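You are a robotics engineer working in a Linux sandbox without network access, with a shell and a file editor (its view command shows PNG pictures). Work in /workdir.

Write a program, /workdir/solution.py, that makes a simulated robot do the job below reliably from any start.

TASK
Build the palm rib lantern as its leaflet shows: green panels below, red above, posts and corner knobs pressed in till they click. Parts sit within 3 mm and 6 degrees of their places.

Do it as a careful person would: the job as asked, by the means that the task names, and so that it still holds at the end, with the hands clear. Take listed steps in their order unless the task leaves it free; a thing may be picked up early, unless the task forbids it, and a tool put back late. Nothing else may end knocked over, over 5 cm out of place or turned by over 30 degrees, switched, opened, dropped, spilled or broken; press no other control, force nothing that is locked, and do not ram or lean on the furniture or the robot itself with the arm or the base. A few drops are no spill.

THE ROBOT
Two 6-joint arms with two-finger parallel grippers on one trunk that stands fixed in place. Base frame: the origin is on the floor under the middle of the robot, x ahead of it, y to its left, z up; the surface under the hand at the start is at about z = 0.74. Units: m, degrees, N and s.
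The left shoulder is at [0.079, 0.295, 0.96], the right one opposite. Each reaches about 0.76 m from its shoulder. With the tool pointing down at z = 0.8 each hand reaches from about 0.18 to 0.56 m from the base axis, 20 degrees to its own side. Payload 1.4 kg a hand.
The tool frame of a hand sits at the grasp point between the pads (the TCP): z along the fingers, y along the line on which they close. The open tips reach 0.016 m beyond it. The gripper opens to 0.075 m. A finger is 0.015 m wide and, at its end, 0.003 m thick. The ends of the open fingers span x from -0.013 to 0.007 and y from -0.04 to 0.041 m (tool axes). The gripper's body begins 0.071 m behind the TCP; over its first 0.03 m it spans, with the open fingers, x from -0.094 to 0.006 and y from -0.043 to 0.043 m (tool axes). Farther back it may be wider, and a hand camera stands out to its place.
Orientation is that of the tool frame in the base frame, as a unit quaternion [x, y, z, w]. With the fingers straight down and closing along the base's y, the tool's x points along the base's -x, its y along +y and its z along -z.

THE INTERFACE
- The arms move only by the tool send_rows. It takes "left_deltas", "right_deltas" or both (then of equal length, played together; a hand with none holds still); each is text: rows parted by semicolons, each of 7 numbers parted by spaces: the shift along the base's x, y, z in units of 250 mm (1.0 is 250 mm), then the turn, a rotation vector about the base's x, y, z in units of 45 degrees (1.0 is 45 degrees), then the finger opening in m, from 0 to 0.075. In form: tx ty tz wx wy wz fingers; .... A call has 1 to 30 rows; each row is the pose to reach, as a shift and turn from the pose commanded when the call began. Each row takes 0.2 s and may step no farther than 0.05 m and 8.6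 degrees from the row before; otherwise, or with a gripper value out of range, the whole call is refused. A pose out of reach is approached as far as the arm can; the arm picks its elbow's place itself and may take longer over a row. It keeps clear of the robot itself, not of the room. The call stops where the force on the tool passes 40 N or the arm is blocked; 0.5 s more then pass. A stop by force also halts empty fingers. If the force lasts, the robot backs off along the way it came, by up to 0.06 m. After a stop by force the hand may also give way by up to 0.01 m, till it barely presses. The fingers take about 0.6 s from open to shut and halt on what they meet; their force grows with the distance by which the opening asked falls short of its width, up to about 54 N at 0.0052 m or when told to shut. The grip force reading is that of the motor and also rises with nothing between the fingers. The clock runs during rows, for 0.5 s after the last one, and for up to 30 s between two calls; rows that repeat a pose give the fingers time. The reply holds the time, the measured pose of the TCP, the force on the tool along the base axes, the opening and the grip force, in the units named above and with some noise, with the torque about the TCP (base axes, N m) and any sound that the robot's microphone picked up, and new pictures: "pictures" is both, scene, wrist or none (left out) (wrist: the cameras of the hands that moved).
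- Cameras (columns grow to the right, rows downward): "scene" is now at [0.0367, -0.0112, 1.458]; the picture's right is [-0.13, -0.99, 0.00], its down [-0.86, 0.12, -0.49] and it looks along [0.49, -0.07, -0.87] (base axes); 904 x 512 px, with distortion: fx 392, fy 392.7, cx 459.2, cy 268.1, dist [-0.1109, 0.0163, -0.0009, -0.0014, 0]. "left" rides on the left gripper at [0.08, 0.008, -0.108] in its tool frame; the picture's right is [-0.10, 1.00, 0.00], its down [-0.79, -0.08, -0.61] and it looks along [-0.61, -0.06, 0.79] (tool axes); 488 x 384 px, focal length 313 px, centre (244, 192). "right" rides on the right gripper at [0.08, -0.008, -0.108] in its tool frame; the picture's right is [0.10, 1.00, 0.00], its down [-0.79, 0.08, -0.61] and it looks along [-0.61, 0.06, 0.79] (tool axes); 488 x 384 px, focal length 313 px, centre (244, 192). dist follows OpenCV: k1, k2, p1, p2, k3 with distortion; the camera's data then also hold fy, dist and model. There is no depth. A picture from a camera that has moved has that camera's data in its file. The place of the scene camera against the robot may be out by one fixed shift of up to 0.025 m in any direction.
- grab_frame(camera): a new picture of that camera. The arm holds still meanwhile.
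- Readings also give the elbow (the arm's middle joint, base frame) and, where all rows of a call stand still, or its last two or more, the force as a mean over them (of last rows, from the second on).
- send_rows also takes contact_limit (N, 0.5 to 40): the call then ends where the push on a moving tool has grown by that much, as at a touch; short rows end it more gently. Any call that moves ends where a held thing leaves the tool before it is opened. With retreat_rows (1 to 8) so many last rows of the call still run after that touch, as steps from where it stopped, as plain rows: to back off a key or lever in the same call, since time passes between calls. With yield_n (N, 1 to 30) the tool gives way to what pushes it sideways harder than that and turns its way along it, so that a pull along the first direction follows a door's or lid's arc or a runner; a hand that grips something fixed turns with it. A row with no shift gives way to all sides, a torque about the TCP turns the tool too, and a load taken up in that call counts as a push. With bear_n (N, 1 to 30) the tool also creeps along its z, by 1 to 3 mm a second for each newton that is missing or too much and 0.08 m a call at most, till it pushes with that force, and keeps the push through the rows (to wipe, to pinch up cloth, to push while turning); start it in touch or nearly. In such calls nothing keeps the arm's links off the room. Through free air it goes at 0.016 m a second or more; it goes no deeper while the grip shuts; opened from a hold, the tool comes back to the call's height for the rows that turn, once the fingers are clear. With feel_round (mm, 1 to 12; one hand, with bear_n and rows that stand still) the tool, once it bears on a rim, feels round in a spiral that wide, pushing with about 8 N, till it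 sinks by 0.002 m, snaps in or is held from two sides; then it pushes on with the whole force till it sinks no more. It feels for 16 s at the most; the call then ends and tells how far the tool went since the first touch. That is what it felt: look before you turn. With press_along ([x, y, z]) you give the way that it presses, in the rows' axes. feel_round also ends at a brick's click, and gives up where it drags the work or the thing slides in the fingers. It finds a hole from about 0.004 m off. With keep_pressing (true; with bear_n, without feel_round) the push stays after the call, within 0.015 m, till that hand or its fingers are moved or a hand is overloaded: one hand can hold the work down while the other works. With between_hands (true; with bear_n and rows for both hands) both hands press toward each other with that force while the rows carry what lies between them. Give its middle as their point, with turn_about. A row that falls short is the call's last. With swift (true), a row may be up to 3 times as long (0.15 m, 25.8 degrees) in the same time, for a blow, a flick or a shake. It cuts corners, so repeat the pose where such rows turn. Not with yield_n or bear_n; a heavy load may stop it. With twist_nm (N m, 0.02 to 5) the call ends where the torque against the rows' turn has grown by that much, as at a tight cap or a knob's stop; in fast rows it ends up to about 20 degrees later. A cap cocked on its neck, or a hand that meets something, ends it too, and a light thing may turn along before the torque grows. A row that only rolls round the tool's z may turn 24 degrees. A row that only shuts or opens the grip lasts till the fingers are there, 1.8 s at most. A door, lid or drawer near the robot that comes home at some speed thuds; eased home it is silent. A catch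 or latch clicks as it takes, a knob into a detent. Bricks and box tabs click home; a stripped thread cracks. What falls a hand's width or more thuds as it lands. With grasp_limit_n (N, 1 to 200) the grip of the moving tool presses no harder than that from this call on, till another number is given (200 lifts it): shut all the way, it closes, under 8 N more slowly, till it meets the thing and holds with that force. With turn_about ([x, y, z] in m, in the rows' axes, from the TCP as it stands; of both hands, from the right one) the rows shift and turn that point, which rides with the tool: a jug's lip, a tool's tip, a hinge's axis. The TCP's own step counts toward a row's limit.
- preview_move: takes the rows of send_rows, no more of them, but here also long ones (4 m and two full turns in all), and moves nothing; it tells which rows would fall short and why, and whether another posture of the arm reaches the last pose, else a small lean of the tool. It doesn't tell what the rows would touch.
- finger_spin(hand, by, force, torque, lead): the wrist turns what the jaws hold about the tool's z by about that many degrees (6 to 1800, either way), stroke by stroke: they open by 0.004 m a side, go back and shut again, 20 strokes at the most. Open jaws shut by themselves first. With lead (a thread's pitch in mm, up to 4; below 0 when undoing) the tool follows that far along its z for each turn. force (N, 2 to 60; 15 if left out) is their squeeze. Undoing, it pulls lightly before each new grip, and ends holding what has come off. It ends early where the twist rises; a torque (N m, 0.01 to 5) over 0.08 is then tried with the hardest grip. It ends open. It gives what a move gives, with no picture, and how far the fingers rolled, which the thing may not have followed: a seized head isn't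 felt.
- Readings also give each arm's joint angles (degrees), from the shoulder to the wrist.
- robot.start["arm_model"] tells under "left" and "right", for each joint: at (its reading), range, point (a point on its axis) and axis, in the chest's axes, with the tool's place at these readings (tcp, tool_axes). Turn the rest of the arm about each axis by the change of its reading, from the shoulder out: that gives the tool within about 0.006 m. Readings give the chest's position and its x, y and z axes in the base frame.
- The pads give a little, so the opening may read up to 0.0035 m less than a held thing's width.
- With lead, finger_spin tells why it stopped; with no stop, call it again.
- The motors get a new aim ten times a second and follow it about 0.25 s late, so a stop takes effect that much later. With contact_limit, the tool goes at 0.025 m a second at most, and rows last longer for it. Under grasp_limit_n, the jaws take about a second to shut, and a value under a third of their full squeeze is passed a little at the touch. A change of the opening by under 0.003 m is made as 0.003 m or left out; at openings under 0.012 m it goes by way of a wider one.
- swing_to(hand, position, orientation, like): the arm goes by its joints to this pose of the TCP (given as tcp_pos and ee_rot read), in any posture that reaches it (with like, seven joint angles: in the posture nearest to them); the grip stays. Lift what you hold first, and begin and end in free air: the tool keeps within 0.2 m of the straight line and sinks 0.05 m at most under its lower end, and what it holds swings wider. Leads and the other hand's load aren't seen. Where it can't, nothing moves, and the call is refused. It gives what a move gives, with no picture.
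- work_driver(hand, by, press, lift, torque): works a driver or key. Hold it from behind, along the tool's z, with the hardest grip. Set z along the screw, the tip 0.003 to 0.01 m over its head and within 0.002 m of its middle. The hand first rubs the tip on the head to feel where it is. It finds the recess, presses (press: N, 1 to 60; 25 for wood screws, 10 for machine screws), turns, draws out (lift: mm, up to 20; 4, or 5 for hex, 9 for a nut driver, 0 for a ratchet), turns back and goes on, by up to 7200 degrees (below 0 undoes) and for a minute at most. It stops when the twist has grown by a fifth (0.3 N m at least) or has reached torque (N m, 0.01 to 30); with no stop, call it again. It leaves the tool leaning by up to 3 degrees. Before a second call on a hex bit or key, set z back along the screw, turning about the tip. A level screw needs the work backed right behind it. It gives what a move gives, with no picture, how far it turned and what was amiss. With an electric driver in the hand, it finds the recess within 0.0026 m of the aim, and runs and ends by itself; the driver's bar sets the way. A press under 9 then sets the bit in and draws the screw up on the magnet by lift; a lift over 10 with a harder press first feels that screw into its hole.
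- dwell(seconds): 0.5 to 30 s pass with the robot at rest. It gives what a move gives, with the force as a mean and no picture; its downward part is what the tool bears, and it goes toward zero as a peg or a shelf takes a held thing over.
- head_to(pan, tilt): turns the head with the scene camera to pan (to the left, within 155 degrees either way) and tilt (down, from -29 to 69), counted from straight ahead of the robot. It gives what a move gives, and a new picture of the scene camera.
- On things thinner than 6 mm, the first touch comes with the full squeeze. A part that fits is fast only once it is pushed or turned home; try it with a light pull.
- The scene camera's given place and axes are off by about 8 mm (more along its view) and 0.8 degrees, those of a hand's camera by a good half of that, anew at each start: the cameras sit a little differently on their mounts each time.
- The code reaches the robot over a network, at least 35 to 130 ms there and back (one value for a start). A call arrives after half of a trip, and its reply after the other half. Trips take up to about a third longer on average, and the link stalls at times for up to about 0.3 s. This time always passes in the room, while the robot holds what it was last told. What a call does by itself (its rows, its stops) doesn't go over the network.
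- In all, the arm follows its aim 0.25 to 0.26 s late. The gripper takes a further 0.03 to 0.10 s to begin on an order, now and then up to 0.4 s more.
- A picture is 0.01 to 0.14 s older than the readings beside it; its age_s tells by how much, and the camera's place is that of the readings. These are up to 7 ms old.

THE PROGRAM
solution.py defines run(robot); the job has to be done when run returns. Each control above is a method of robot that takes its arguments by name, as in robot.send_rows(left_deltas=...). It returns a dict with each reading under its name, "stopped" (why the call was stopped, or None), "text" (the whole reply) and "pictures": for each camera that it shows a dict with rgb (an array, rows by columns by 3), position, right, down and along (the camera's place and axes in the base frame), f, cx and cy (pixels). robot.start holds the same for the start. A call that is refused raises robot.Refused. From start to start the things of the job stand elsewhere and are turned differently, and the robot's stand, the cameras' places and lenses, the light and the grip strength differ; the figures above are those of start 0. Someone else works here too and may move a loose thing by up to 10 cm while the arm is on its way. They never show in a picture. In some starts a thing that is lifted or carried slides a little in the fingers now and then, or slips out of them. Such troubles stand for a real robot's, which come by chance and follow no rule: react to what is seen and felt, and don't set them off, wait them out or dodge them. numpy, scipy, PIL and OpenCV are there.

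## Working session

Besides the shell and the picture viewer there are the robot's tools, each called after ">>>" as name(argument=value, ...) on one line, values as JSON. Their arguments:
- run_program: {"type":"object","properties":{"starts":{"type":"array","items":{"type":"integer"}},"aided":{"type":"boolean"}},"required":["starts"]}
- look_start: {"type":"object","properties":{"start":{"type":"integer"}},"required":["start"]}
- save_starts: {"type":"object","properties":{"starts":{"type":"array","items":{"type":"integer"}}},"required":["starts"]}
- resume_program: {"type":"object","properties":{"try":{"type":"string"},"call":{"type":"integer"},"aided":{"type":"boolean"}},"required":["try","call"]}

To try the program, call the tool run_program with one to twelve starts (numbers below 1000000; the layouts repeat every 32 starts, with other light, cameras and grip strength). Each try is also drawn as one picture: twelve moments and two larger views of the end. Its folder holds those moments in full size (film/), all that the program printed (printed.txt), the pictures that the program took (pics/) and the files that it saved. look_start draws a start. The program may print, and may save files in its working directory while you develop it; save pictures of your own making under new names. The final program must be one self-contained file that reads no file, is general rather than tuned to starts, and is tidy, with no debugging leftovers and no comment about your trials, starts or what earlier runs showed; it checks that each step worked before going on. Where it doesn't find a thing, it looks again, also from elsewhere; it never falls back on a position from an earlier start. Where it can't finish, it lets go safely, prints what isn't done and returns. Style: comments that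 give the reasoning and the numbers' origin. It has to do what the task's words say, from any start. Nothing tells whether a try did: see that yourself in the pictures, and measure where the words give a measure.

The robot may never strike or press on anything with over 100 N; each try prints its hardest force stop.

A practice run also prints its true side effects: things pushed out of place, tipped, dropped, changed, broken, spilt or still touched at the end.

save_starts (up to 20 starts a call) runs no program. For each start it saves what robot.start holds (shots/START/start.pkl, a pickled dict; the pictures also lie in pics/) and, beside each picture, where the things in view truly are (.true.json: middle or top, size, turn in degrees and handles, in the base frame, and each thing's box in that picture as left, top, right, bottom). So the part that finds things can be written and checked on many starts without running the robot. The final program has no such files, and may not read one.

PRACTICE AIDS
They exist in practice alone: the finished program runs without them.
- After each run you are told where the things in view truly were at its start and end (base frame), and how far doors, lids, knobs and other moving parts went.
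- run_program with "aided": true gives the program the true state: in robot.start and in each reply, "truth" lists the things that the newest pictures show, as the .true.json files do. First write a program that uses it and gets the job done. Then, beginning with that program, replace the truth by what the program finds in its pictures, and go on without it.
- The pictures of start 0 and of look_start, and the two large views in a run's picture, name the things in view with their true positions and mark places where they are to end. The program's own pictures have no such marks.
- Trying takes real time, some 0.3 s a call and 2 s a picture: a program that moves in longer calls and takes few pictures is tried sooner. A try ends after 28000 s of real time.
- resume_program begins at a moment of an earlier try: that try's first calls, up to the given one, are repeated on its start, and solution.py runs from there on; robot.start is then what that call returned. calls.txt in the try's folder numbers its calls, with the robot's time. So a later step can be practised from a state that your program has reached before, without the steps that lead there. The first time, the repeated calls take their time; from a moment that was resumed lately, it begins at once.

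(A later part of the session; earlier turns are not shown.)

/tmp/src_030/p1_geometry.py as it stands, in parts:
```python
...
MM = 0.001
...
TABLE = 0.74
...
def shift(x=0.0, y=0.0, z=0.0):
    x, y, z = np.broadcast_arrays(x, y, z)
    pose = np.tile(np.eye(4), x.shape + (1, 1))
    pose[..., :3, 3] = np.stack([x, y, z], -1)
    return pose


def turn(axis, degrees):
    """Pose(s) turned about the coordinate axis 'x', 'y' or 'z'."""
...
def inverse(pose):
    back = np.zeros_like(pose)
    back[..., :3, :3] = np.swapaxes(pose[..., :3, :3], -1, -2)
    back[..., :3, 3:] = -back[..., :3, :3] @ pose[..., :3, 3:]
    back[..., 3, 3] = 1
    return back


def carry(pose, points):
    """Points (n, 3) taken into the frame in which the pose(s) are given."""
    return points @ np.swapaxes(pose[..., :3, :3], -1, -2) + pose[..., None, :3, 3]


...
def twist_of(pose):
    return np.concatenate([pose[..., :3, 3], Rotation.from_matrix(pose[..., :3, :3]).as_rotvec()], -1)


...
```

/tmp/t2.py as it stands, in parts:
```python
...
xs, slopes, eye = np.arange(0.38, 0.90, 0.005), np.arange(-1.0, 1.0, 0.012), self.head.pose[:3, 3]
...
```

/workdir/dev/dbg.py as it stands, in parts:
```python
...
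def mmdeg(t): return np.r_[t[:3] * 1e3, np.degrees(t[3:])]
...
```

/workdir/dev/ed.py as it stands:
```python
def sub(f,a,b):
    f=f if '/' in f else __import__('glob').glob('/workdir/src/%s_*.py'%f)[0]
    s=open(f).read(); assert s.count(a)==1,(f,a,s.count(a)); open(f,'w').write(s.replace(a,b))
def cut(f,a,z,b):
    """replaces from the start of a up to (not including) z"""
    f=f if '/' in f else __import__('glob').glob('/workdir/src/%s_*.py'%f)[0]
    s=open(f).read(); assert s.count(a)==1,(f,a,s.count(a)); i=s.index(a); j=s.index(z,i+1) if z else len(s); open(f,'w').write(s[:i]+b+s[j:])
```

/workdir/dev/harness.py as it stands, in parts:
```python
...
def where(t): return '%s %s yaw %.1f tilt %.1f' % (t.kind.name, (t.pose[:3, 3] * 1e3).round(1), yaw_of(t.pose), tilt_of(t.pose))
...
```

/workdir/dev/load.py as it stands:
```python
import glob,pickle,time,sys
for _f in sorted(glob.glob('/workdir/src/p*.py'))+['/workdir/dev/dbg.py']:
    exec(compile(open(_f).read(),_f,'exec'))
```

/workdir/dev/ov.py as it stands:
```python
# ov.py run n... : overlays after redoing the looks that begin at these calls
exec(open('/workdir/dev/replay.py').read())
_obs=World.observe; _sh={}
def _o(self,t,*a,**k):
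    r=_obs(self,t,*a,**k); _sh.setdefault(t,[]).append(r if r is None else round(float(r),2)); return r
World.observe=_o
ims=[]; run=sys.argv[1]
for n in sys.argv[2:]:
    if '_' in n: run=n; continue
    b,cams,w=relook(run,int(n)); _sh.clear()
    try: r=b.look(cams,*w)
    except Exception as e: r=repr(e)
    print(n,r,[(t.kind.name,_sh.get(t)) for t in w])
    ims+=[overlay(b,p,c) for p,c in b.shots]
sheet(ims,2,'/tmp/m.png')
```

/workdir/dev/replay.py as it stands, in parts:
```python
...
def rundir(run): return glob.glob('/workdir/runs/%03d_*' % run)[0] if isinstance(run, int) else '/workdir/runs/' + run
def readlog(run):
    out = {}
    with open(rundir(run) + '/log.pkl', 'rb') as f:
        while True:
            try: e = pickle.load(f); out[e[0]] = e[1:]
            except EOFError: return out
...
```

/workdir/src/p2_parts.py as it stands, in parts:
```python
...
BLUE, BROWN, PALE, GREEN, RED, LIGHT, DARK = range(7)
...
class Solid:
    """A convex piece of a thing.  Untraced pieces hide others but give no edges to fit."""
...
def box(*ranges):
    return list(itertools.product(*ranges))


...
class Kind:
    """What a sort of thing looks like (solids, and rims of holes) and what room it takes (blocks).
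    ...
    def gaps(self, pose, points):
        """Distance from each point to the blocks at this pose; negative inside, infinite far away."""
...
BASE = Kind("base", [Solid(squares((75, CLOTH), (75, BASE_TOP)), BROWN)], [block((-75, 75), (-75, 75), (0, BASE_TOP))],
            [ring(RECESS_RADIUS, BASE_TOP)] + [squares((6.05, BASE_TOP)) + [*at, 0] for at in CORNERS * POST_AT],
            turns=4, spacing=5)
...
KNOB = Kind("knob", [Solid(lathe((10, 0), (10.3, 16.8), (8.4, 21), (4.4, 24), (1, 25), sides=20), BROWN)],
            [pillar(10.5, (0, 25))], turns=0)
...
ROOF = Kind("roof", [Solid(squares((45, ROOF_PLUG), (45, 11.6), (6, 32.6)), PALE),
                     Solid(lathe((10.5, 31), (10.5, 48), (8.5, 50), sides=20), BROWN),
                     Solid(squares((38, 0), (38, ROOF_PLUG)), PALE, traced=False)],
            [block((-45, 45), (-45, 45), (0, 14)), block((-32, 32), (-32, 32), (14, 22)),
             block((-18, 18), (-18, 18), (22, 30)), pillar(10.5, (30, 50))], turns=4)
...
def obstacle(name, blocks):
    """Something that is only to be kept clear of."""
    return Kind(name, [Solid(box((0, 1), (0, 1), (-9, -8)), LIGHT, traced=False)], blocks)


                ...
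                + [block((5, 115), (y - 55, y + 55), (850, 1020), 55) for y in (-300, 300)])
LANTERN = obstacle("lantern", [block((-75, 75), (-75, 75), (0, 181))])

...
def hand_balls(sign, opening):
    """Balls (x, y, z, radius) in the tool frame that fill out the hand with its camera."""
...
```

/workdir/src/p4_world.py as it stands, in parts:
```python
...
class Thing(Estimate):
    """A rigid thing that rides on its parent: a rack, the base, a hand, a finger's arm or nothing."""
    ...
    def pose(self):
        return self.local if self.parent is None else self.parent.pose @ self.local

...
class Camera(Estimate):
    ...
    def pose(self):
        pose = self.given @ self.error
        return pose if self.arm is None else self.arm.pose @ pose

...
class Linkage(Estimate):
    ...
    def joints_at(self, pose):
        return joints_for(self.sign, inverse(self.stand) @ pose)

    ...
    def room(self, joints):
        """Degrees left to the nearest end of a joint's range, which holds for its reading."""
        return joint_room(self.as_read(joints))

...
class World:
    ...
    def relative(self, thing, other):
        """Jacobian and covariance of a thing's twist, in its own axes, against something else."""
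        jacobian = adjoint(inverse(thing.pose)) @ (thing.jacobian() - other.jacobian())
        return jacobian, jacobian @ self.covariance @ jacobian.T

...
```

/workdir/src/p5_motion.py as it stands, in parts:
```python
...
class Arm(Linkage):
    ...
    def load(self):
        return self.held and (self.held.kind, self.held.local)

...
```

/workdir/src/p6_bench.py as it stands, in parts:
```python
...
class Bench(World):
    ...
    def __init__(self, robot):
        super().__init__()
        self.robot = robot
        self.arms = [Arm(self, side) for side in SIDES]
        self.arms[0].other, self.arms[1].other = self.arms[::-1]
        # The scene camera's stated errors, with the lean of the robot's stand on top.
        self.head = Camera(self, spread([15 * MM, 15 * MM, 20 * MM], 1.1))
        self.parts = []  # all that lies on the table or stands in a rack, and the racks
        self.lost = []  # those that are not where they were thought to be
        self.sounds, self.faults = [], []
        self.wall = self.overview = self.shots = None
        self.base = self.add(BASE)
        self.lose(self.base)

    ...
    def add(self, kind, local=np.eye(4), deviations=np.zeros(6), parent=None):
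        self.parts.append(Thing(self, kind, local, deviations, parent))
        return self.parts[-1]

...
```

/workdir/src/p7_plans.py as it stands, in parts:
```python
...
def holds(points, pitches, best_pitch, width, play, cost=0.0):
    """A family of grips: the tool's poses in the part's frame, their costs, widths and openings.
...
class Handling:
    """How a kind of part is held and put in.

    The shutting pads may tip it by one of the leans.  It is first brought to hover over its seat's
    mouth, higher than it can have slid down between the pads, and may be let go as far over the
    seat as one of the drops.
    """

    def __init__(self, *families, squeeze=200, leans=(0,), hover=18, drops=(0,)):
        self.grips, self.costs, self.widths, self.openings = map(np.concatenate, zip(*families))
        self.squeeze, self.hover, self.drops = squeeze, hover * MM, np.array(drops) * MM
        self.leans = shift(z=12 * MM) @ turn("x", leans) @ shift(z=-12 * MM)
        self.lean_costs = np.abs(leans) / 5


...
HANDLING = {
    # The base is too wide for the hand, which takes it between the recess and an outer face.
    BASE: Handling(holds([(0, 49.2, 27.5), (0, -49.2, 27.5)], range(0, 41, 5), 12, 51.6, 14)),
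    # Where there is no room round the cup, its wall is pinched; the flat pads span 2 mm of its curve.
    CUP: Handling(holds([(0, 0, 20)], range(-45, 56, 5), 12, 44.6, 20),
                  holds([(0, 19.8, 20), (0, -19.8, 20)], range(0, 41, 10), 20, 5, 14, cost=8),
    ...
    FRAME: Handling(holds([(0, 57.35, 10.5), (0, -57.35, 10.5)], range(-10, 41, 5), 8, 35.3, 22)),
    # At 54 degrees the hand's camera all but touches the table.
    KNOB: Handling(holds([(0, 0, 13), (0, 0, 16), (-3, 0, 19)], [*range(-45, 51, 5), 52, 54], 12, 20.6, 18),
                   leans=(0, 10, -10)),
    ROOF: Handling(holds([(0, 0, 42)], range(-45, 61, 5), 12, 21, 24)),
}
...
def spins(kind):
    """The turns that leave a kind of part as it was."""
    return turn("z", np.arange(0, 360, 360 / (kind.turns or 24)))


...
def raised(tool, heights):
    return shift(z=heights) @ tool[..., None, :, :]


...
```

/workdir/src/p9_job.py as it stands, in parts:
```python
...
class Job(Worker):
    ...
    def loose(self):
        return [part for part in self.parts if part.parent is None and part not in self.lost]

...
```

View /tmp/m.png

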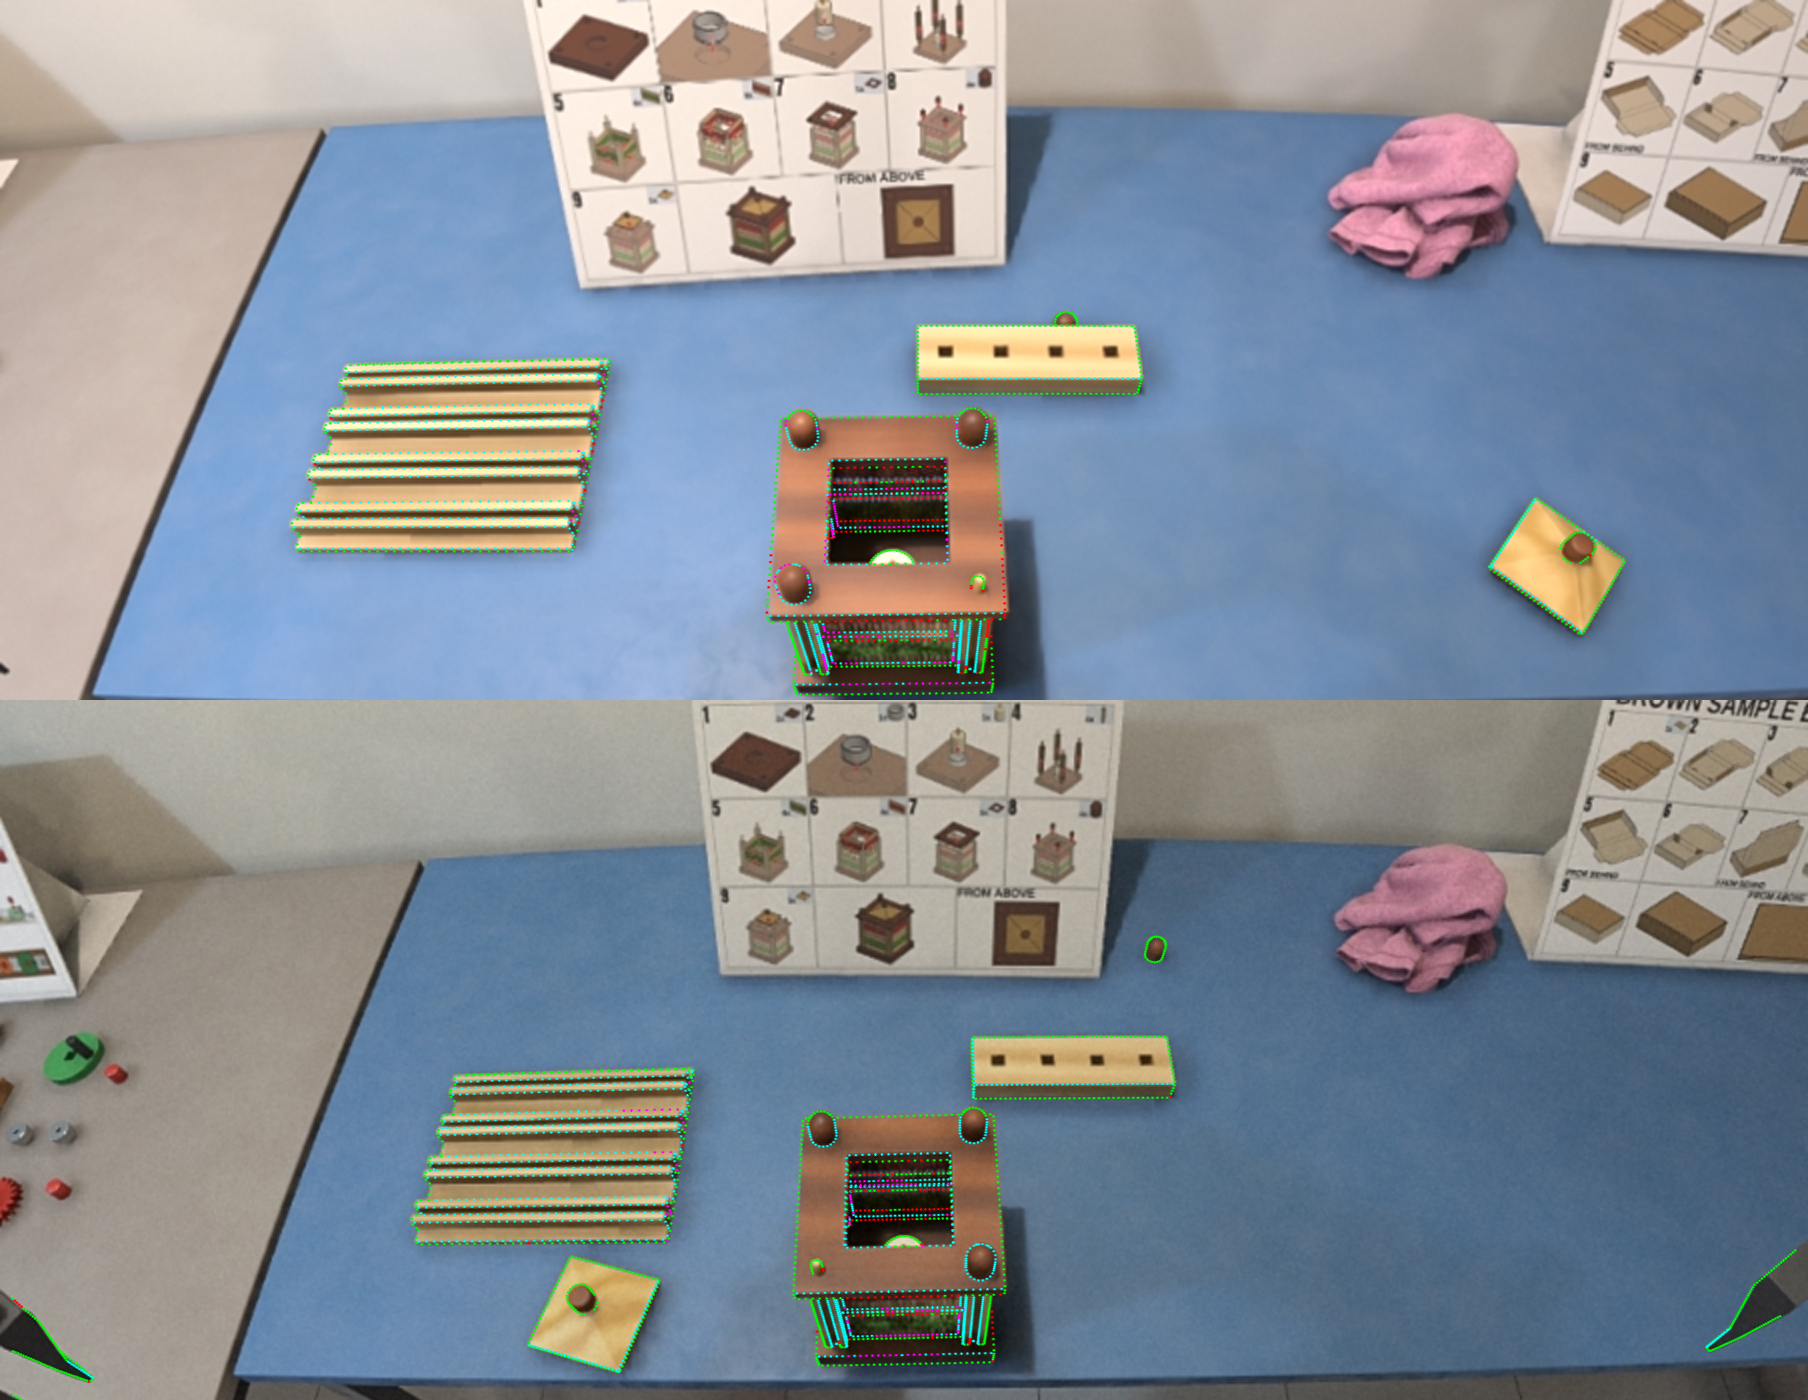

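```bash
cd /workdir; export OMP_NUM_THREADS=1 OPENBLAS_NUM_THREADS=1; cat > /tmp/k2.py <<'E'
exec(open('/workdir/dev/replay.py').read())
import json
for run in ('032_start4','032_start16'):
    s=run.split('start')[1]
    for f in glob.glob('/workdir/shots/%s/pics/*scene*.true.json'%s):
        t=json.load(open(f)); t=t if isinstance(t,list) else t.get('things',t)
        print([(x['name'],np.round(np.array(x['centre'])*1e3)) for x in t if 'knob' in x['name'] or 'rack' in x['name']])
    f=sorted(glob.glob(rundir(run)+'/ck_*_end.pkl'))[0]
    b=load(f,Fake)
    part=[t for t in b.loose() if t.kind is KNOB][0]; arm=b.arms[1]
    print('errors',arm.errors[:6].round(2),'stand',mmdeg(twist_of(inverse(arm.shoulder)@arm.leaning)).round(2),'sd',np.sqrt(np.diag(b.relative(part,arm)[1]))[:3]*1e3)
    h=HANDLING[KNOB]; tipped=np.vstack(h.leans[:,None]@spins(KNOB))
    takes=part.pose@tipped@h.grips[:,None]
    j=arm.joints_at(takes); room=arm.room(j)
    print('feasible',(room>1).sum(), 'max room',room.max())
    rows=[]
    for g,k in zip(*np.where(room>-20)):
        gap=arm.gaps(j[g,k],h.openings[g],[part],others=arm.PARKED)[0]
        up=arm.room(arm.joints_at(raised(takes[g,k],[0.015,0.035]))).min()
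        hi=arm.gaps(j[g,k],h.openings[g],[part],others=arm.PARKED,higher=9*MM)[0]
        rows.append((gap*1e3,hi*1e3,room[g,k],up,np.degrees(np.arccos(-h.grips[g][2,2])),g,k))
    rows=np.array(rows); print(rows[np.argsort(-rows[:,0])][:12].round(1))
E
python3 /tmp/k2.py; cat dev/dry.py
```

```text
[('corner knob', array([310., -37., 752.]))]
errors [-0.72  0.24 -0.08  1.58  0.3  -2.02] stand [-0.31  2.46 -3.11 -0.11 -0.74  0.  ] sd [4.11 4.17 0.84]
feasible 608 max room 64.08879258336037
[[ 0.   2.6  5.9 -3.3 25.  36.   0. ]
 [-0.3  2.7 26.3 23.5 30.  37.   0. ]
 [-1.3  2.8 38.7 36.8 35.  38.   0. ]
 [-1.3  2.1  9.6  2.9 25.  58.   0. ]
 [-1.8  1.7  6.2 -1.8 25.  14.   0. ]
 [-1.8  0.8 17.6 13.8 25.  36.  24. ]
 [-1.9  0.7 17.7 14.1 25.  14.  24. ]
 [-2.2  1.6 28.1 25.3 30.  59.   0. ]
 [-2.3  0.2 20.1 16.4 25.  58.  24. ]
 [-2.5  0.7  6.  -1.1 30.  37.  71. ]
 [-2.6  1.8 48.2 47.  40.  39.   0. ]
 [-2.6  0.5 32.8 30.6 30.  37.  24. ]]
[('corner knob', array([382.,  91., 752.]))]
errors [ 0.39  0.43 -0.01 -2.54  1.11 -1.68] stand [-4.31  0.62  0.28  0.15 -0.92  0.  ] sd [1.6  1.67 1.  ]
feasible 0 max room -38.85872905685349
# offline dry run of the plans on saved layouts: dry.py n...
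exec(open('/workdir/dev/replay.py').read())
SEED=int(os.environ.get('SEED',0))
_n0=_names
def _names(): return {'kind':ROOF,**{k:v for k,v in _n0().items() if k!='kind'}}
def offline(n):
    c='/tmp/laycache/ck_0000_%d.pkl'%n; os.makedirs('/tmp/laycache',exist_ok=True); os.chdir('/tmp/laycache')
    if not os.path.exists(c):
        b=offline0(n); b.call=None; b.pic=b.overview.data; save(b,n)
    b=load(c,Fake); b.overview=Picture(b.pic); b.overview.blinds=np.zeros((0,4)); rng=np.random.default_rng(SEED*100+n)
    for a in b.arms:
        a.errors=a.errors if not SEED else pickle.load(open('/workdir/dev/cals.pkl','rb'))[SEED-1][1].copy(); a.read=a.reading_for(a.PARKED); a.correct(np.zeros(30)); a.read_pose=a.command=tool_pose(a.sign,a.read)
    b.fence(b.overview); b.steps=leaflet_steps(b.base); b.faults=[]; return b
def offline0(n):
    old=glob.glob('/workdir/runs/00[89]_start%d/log.pkl'%n)
    if old: o=pickle.load(open(old[0],'rb'))[-1][4]
    else:
        for d in [d for d in sorted(glob.glob('/workdir/runs/0[2-9]?_start%d'%n))[::-1] if os.path.exists(d+'/log.pkl')]:
            log=readlog(os.path.basename(d)); k=[k for k in log if log[k][1].get('camera')=='scene' and 'truth' in log[k][2]]
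            if k and k[0]<20: o=reply_at(os.path.basename(d),k[0],log); break
    class R: start=pickle.load(open('/workdir/shots/0/start.pkl','rb')); Refused=Exception
    b=Job(Spy(R)); b.call=lambda name,**k:{'pictures':{'scene':o['pictures']['scene']}}
    for a in b.arms: a.read=a.reading_for(a.PARKED); a.correct(np.zeros(30)); a.read_pose=a.command=tool_pose(a.sign,a.read)
    b.survey(); b.base,=b.of_kind(BASE); b.overview.data=o['pictures']['scene']
    tr=[t for t in o['truth'] if t['name']=='lantern base'][0]; d=shift(*(np.array(tr['centre'][:2])-b.base.pose[:2,3]))
    for t in b.parts:
        if t.parent is None and t not in b.lost: t.local=d@t.local
    b.head.error=inverse(b.head.given)@d@b.head.pose; b.fence(b.overview)
    b.steps=leaflet_steps(b.base); return b
def tell(p): return '%s%s:%.1f/%d%s'%(p.part.kind.name[:3],p.arm.side[0].upper(),p.cost,round(np.degrees(np.arccos(-p.grip[2,2]))),'/d%d'%round(p.drop*1e3) if p.drop else '')+('' if p.goal.parent else '>%d,%d'%tuple(p.goal.pose[:2,3]*1e3))
def fake(b,p):
    p.part.put(p.seat.parent,p.seat.local,np.zeros(6))
    if p.goal.parent: b.fitted[p.goal]=p.part
if __name__=='__main__':
  for n in map(int,sys.argv[1:]):
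    try: b=offline(n)
    except (NameError,FileNotFoundError): print(n,'no data'); continue
    out=[]; t0=time.time()
    try:
        spot=b.work_spot()
        for k in range(8):
            p=b.next_for_base(spot)
            if not p: break
            out.append(tell(p)); fake(b,p)
        for kind,seats in b.steps:
            for k in range(8):
                free=[s for s in seats if s not in b.fitted]
                if not free or not [t for t in b.of_kind(kind) if t not in b.lost and t not in b.fitted.values()]: break
                try: p=b.next_for(kind,free)
                except Trouble as e: out.append('!!%s %s'%(e,[(t.pose[:2,3]*1e3).round().tolist() for t in b.of_kind(kind) if t not in b.lost and t not in b.fitted.values()])); break
                out.append(tell(p)); fake(b,p)
    except Trouble as e: out.append('!!%s'%e)
    topview(b,'/tmp/top%d.png'%n); print(n,'%.0fs'%(time.time()-t0),*out,flush=True)Traceback (most recent call last):
  File "/tmp/k2.py", line 22, in <module>
    rows=np.array(rows); print(rows[np.argsort(-rows[:,0])][:12].round(1))
                                                ~~~~^^^^^
IndexError: too many indices for array: array is 1-dimensional, but 2 were indexed
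```

```bash
cd /workdir; export OMP_NUM_THREADS=1 OPENBLAS_NUM_THREADS=1; cat > /tmp/k3.py <<'E'
exec(open('/workdir/dev/replay.py').read())
for run in ('032_start4','032_start16'):
    log=readlog(run); seen=set()
    for n in log:
        for x in log[n][2].get('truth',[]):
            if ('knob' in x['name'] and x['centre'][0]>0.55) or 'rack' in x['name'] or 'stand' in x['name'] or 'holder' in x['name']:
                k=(x['name'],tuple(np.round(np.array(x['centre'])*1e3)))
                if k not in seen: seen.add(k); print(run,n,k)
E
python3 /tmp/k3.py | head -30; ls runs/032_start4 | grep -v ck_; sed -n '/== #129/,/== #166/p' runs/032_start16/dev.txt | cut -c1-200; python3 dev/ov.py 032_start16 131 135 140
```

```text
032_start4 699 ('corner knob', (np.float64(641.0), np.float64(-147.0), np.float64(752.0)))
032_start16 663 ('corner knob', (np.float64(660.0), np.float64(143.0), np.float64(752.0)))
032_start16 737 ('corner knob', (np.float64(660.0), np.float64(142.0), np.float64(753.0)))
032_start16 738 ('corner knob', (np.float64(658.0), np.float64(143.0), np.float64(766.0)))
calls.txt
dev.txt
film
film.png
log.pkl
pics
printed.txt
solution.py
== #129 t=332 real=450 wait=404 cpu=25 cup left cost 6.0 pitch 45 drop 0 from 705,265 to 440,540
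  look #131 left | cup [1.0] [ 0.9 -0.1 -0.6 -0.1  0.1 -0.1]
  look #133 left | cup [0.89] [ 0.6  0.3 -0.2 -0.1  0.1  0.1]
  look #135 left | cup [0.77, 0.75] [ 0.2 -0.1 -0.1 -0.1  0.   0.1]
  look #140 left | cup [0.34, 0.29, 0.08, 0.1, 0.33, 0.32, 0.23, 0.39, 0.32, 0.27, 0.1, 0.2, 0.33, 0.37, 0.33, 0.27] False
Trouble: the cup has shifted in the hand.
== #143 t=364 real=480 wait=433 cpu=27 cup left cost 0.2 pitch 45 drop 3 from 440,539 to 370,7
  look #147 left right | cup [0.77, 0.47, 0.75, 0.42, 0.77, 0.46, 0.79, 0.46, 0.45, 0.28, 0.74, 0.5, 0.31, 0.34, 0.06, 0.1] [ 0.5  0.4  0.1 -0.2  0.3 -0. ] | base [0.99, 1.0] [ 0.1  0.1  0.1 -0.1  0. 
  look #150 left right | cup [0.74, 0.48, 0.72, 0.47, 0.73, 0.48, 0.63, 0.43, 0.69, 0.43, 0.09, 0.07, 0.1, None, None, None] [ 0.5  0.3  0.   0.1 -0.3  0. ] | base [1.0, 1.0] [-0.2 -0.  -0.1 -0.1  0.1
     lower #154 to 3.0 push 0.0 circle 0 -> [ 1.91  0.75  6.04  0.36 -0.54 -0.01] F [0.1, -0.1, 0.2] op 43.0 gf 14.1
     lower #155 to 3.0 push 0.0 PECK [1.43 0.82] -> [ 1.31  2.14  6.45  0.24 -0.46  0.02] F [-0.7, 0.1, -0.4] op 43.0 gf 14.2
     lower #156 to 3.0 push 0.0 PECK [-1.43  0.82] -> [ 1.75 -0.45  6.59  0.43 -0.87 -0.09] F [0.0, 0.8, -0.5] op 43.0 gf 13.4
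     lower #157 to 3.0 push 0.0 PECK [-0.   -1.65] -> [ 3.    0.54  5.06  0.21 -0.3   0.06] F [0.5, 0.2, -0.5] op 43.0 gf 13.7
  look #161 left right | base [0.99, 1.0] [-0.7 -0.6 -0.1 -0.1  0.   0. ] | cup [0.78, 1.0] [-0.2 -0.8  0.2 -0.3  0.7  0. ]
   done, off seat [-0.56  0.05  0.32 -0.25  0.8  -0.  ]
== #166 t=432 real=556 wait=504 cpu=31 candle right cost 0.0 pitch 10 drop 0 from 339,-300 to 370,7
131 [True] [('cup', [1.0])]
135 [True] [('cup', [0.77, 0.75])]
140 [False, False] [('cup', [0.34, 0.29, 0.08, 0.1, 0.33, 0.32, 0.23, 0.39, 0.32, 0.27, 0.1, 0.2, 0.33, 0.37, 0.33, 0.27]), ('cup', [0.34, 0.29, 0.08, 0.1, 0.33, 0.32, 0.23, 0.39, 0.32, 0.27, 0.1, 0.2, 0.33, 0.37, 0.33, 0.27])]
```

View /tmp/m.png

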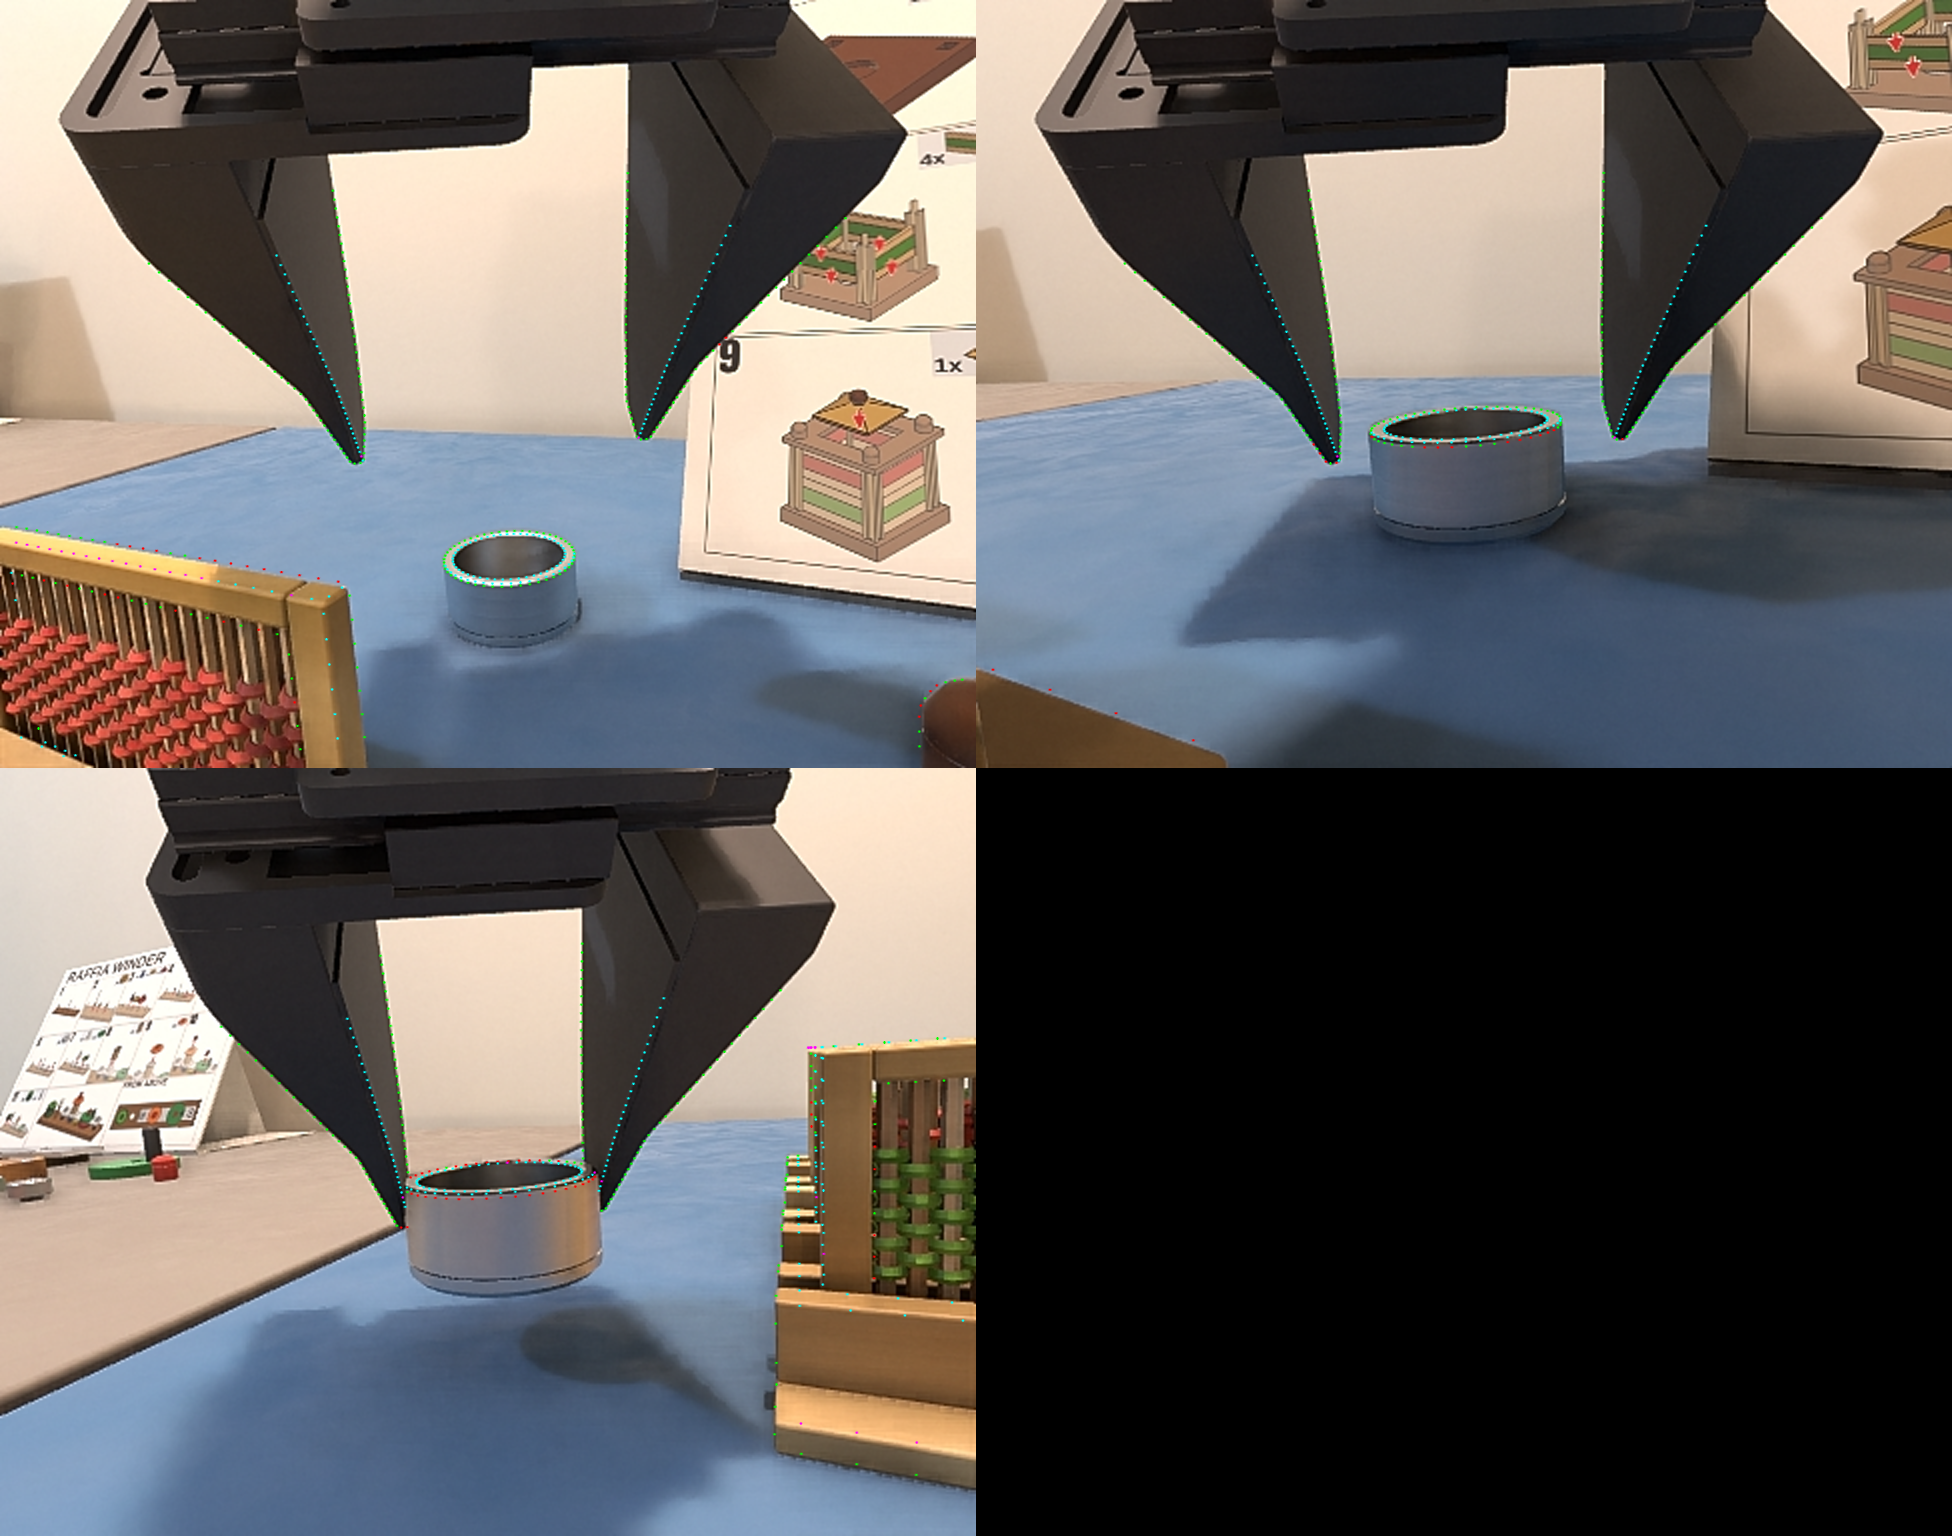

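```bash
cd /workdir; export OMP_NUM_THREADS=1 OPENBLAS_NUM_THREADS=1; cp -r src /tmp/src_032; cat dev/ed.py; cat > /tmp/k4.py <<'E'
exec(open('/workdir/dev/replay.py').read())
run='032_start16'
b=load(sorted(glob.glob(rundir(run)+'/ck_*_end.pkl'))[0],Fake); arm=b.arms[1]
for lean in (0,10,-10,20,-20,30,-30):
  for pt in ((0,0,13),(0,0,16),(-3,0,19),(-3,0,16)):
    best=None
    for pitch in range(48,64):
        g=holds([pt],[pitch],12,20.6,18)[0][0]
        L=shift(z=12*MM)@turn('x',lean)@shift(z=-12*MM)
        for yaw in range(-45,46,5):
            xs=np.arange(0.74,0.83,0.001)
            T=shift(xs,-0.27,TABLE)@turn('z',yaw)@L@g
            j=arm.joints_at(T); ok=(arm.room(j)>1)&(arm.room(arm.joints_at(raised(T,[0.015,0.035]))).min(1)>1)
            if not ok.any(): continue
            k=np.flatnonzero(ok).max()
            hand=hand_balls(arm.sign,0.0386); gap=(carry(T[k],hand[:,:3])[:,2]-hand[:,3]-TABLE).min()
            if gap>0.0007 and (best is None or xs[k]>best[0]): best=(xs[k],pitch,yaw,gap*1e3)
    print(lean,pt,best and np.round(best,3))
E
python3 /tmp/k4.py
```

```text
def sub(f,a,b):
    f=f if '/' in f else __import__('glob').glob('/workdir/src/%s_*.py'%f)[0]
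    s=open(f).read(); assert s.count(a)==1,(f,a,s.count(a)); open(f,'w').write(s.replace(a,b))
def cut(f,a,z,b):
    """replaces from the start of a up to (not including) z"""
    f=f if '/' in f else __import__('glob').glob('/workdir/src/%s_*.py'%f)[0]
    s=open(f).read(); assert s.count(a)==1,(f,a,s.count(a)); i=s.index(a); j=s.index(z,i+1) if z else len(s); open(f,'w').write(s[:i]+b+s[j:])
0 (0, 0, 13) [ 0.75 51.    0.    1.75]
0 (0, 0, 16) [ 0.76 52.    0.    2.59]
0 (-3, 0, 19) [ 0.76 53.    0.    3.12]
0 (-3, 0, 16) [ 0.76 52.    0.    2.59]
10 (0, 0, 13) None
10 (0, 0, 16) [  0.76  52.   -15.     1.02]
10 (-3, 0, 19) [  0.77  53.   -15.     1.55]
10 (-3, 0, 16) [  0.76  52.   -15.     1.02]
-10 (0, 0, 13) None
-10 (0, 0, 16) [ 0.76 53.   10.    1.07]
-10 (-3, 0, 19) [ 0.77 54.   10.    1.9 ]
-10 (-3, 0, 16) [ 0.77 53.   10.    1.07]
20 (0, 0, 13) None
20 (0, 0, 16) None
20 (-3, 0, 19) None
20 (-3, 0, 16) None
-20 (0, 0, 13) None
-20 (0, 0, 16) None
-20 (-3, 0, 19) None
-20 (-3, 0, 16) None
30 (0, 0, 13) None
30 (0, 0, 16) None
30 (-3, 0, 19) None
30 (-3, 0, 16) None
-30 (0, 0, 13) None
-30 (0, 0, 16) None
-30 (-3, 0, 19) None
-30 (-3, 0, 16) None
```

```bash
cd /workdir; export OMP_NUM_THREADS=1 OPENBLAS_NUM_THREADS=1; cat > /tmp/k4.py <<'E'
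exec(open('/workdir/dev/replay.py').read())
run='032_start16'
b=load(sorted(glob.glob(rundir(run)+'/ck_*_end.pkl'))[0],Fake); arm=b.arms[1]
for lean in (0,10,-10,15,-15,20,-20,25,-25,-30):
  for pt,op in (((-3,0,19),.0386),((-3,0,19),.0316),((-4,0,21),.0316)):
    best=None
    for pitch in range(48,64):
        g=holds([pt],[pitch],12,20.6,18)[0][0]
        L=shift(z=12*MM)@turn('x',lean)@shift(z=-12*MM)
        for yaw in range(-45,46,5):
            xs=np.arange(0.74,0.83,0.001)
            T=shift(xs,-0.27,TABLE)@turn('z',yaw)@L@g
            j=arm.joints_at(T); ok=(arm.room(j)>1)&(arm.room(arm.joints_at(raised(T,[0.015,0.035]))).min(1)>1)
            if not ok.any(): continue
            k=np.flatnonzero(ok).max()
            hand=hand_balls(arm.sign,op); gap=(carry(T[k],hand[:,:3])[:,2]-hand[:,3]-TABLE).min()
            if gap>0.0007 and (best is None or xs[k]*1e3>best[0]): best=(xs[k]*1e3,pitch,yaw,gap*1e3)
    print(lean,pt,op,best and np.round(best,1))
E
python3 /tmp/k4.py
```

```text
0 (-3, 0, 19) 0.0386 [763.   53.    0.    3.1]
0 (-3, 0, 19) 0.0316 [763.   53.    0.    3.1]
0 (-4, 0, 21) 0.0316 [767.   54.    0.    2.7]
10 (-3, 0, 19) 0.0386 [766.   53.  -15.    1.5]
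10 (-3, 0, 19) 0.0316 [766.   53.  -15.    1.5]
10 (-4, 0, 21) 0.0316 [771.   54.  -10.    1.1]
-10 (-3, 0, 19) 0.0386 [769.   54.   10.    1.9]
-10 (-3, 0, 19) 0.0316 [769.   54.   10.    1.9]
-10 (-4, 0, 21) 0.0316 [773.   55.   10.    1.4]
15 (-3, 0, 19) 0.0386 [767.   52.  -20.    2.2]
15 (-3, 0, 19) 0.0316 [767.  52. -20.   3.]
15 (-4, 0, 21) 0.0316 [771.   53.  -20.    2.6]
-15 (-3, 0, 19) 0.0386 [773.   54.   20.    2.2]
-15 (-3, 0, 19) 0.0316 [773.   54.   20.    2.4]
-15 (-4, 0, 21) 0.0316 [777.   55.   20.    1.9]
20 (-3, 0, 19) 0.0386 None
20 (-3, 0, 19) 0.0316 [772.   52.  -25.    1.7]
20 (-4, 0, 21) 0.0316 [776.   53.  -25.    1.5]
-20 (-3, 0, 19) 0.0386 None
-20 (-3, 0, 19) 0.0316 [777.   54.   20.    1.7]
-20 (-4, 0, 21) 0.0316 [781.   55.   20.    2.4]
25 (-3, 0, 19) 0.0386 None
25 (-3, 0, 19) 0.0316 None
25 (-4, 0, 21) 0.0316 [780.   52.  -25.    2.1]
-25 (-3, 0, 19) 0.0386 None
-25 (-3, 0, 19) 0.0316 None
-25 (-4, 0, 21) 0.0316 [786.   55.   25.    2.2]
-30 (-3, 0, 19) 0.0386 None
-30 (-3, 0, 19) 0.0316 None
-30 (-4, 0, 21) 0.0316 [794.   56.   30.    0.8]
```

```bash
cd /workdir; export OMP_NUM_THREADS=1 OPENBLAS_NUM_THREADS=1; cat > /tmp/e1.py <<'E'
exec(open('/workdir/dev/ed.py').read())
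sub('p2','''LANTERN = obstacle(''','''DECK_FRONT = Kind("deck", [Solid(box((60, 160), (-455, 455), (785, 855)), DARK, traced=False)])  # hides things near it
LANTERN = obstacle(''')
sub('p6','''        self.base = self.add(BASE)
''','''        Thing(self, DECK_FRONT, np.eye(4), np.zeros(6))
        self.base = self.add(BASE)
''')
sub('p7','''    The shutting pads may tip it by one of the leans.  It is first brought to hover over its seat's
    mouth, higher than it can have slid down between the pads, and may be let go as far over the
    seat as one of the drops.
''','''    The shutting pads may tip it on its edge by one of the leans, which adds to the hand's reach.
    It is first brought to hover over its seat's mouth, higher than it can have slid down between
    the pads, and may be let go as far over the seat as one of the drops.
''')
sub('p7','''        self.leans = shift(z=12 * MM) @ turn("x", leans) @ shift(z=-12 * MM)''','''        self.leans = shift(z=(12 + 0.1 * np.abs(leans)) * MM) @ turn("x", leans) @ shift(z=-12 * MM)''')
cut('p7','''    # At 54 degrees the hand's camera''','''    ROOF: Handling''','''    # At 55 degrees the hand's camera all but touches the table.  Grips off the middle are for a knob
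    # that stands close behind a rack, or at the very end of the reach.
    KNOB: Handling(holds([(0, 0, 13), (0, 0, 16), (0, 0, 19)], range(-45, 51, 5), 12, 20.6, 18),
                   holds([(4, 0, 17)], range(0, 41, 5), 12, 20.6, 18, cost=2),
                   holds([(-2, 0, 17)], range(50, 57), 12, 20.6, 12), leans=(0, 10, -10, 20, -20, 30, -30)),
''')
E
python3 /tmp/e1.py; cat > /tmp/k4.py <<'E'
exec(open('/workdir/dev/replay.py').read())
run='032_start16'
b=load(sorted(glob.glob(rundir(run)+'/ck_*_end.pkl'))[0],Fake); arm=b.arms[1]
for lean in (0,-10,20,-20,-25,30,-30,-35):
  for pt,op in (((-3,0,19),.0326),((-2,0,17),.0326),((-3,0,17),.0326),((-2,0,18),.0326)):
    best=None
    for pitch in range(48,64):
        g=holds([pt],[pitch],12,20.6,18)[0][0]
        L=shift(z=(12+.1*abs(lean))*MM)@turn('x',lean)@shift(z=-12*MM)
        for yaw in range(-45,46,15):
            xs=np.arange(0.74,0.83,0.001)
            T=shift(xs,-0.27,TABLE)@turn('z',yaw)@L@g
            j=arm.joints_at(T); ok=(arm.room(j)>1)&(arm.room(arm.joints_at(raised(T,[0.015,0.035]))).min(1)>1)
            if not ok.any(): continue
            k=np.flatnonzero(ok).max()
            hand=hand_balls(arm.sign,op); gap=(carry(T[k],hand[:,:3])[:,2]-hand[:,3]-TABLE).min()
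            if gap>0.0007 and (best is None or xs[k]*1e3>best[0]): best=(xs[k]*1e3,pitch,yaw,gap*1e3)
    print(lean,pt,op,best and np.round(best,1))
E
python3 /tmp/k4.py
```

```text
0 (-3, 0, 19) 0.0326 [763.   53.    0.    3.1]
0 (-2, 0, 17) 0.0326 [762.   53.    0.    1.1]
0 (-3, 0, 17) 0.0326 [763.   53.    0.    1.1]
0 (-2, 0, 18) 0.0326 [762.   53.    0.    2.1]
-10 (-3, 0, 19) 0.0326 [769.   54.   15.    2.9]
-10 (-2, 0, 17) 0.0326 [768.   54.   15.    0.9]
-10 (-3, 0, 17) 0.0326 [769.   54.   15.    0.9]
-10 (-2, 0, 18) 0.0326 [768.   54.   15.    1.9]
20 (-3, 0, 19) 0.0326 [774.   53.  -15.    1.7]
20 (-2, 0, 17) 0.0326 [770.   52.  -15.    1.6]
20 (-3, 0, 17) 0.0326 [771.   52.  -15.    1.6]
20 (-2, 0, 18) 0.0326 [773.   53.  -15.    0.7]
-20 (-3, 0, 19) 0.0326 [779.   55.   30.    2.5]
-20 (-2, 0, 17) 0.0326 [775.   54.   30.    1.7]
-20 (-3, 0, 17) 0.0326 [776.   54.   30.    1.7]
-20 (-2, 0, 18) 0.0326 [778.   55.   30.    1.5]
-25 (-3, 0, 19) 0.0326 [787.   56.   30.    1.2]
-25 (-2, 0, 17) 0.0326 [783.   55.   30.    0.9]
-25 (-3, 0, 17) 0.0326 [784.   55.   30.    0.9]
-25 (-2, 0, 18) 0.0326 [784.   55.   30.    1.8]
30 (-3, 0, 19) 0.0326 [785.   52.  -30.    1.8]
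30 (-2, 0, 17) 0.0326 None
30 (-3, 0, 17) 0.0326 None
30 (-2, 0, 18) 0.0326 [784.   52.  -30.    0.9]
-30 (-3, 0, 19) 0.0326 [792.   56.   30.    1.9]
-30 (-2, 0, 17) 0.0326 None
-30 (-3, 0, 17) 0.0326 None
-30 (-2, 0, 18) 0.0326 [791.  56.  30.   1.]
-35 (-3, 0, 19) 0.0326 [799.   57.   30.    0.9]
-35 (-2, 0, 17) 0.0326 None
-35 (-3, 0, 17) 0.0326 None
-35 (-2, 0, 18) 0.0326 None
```

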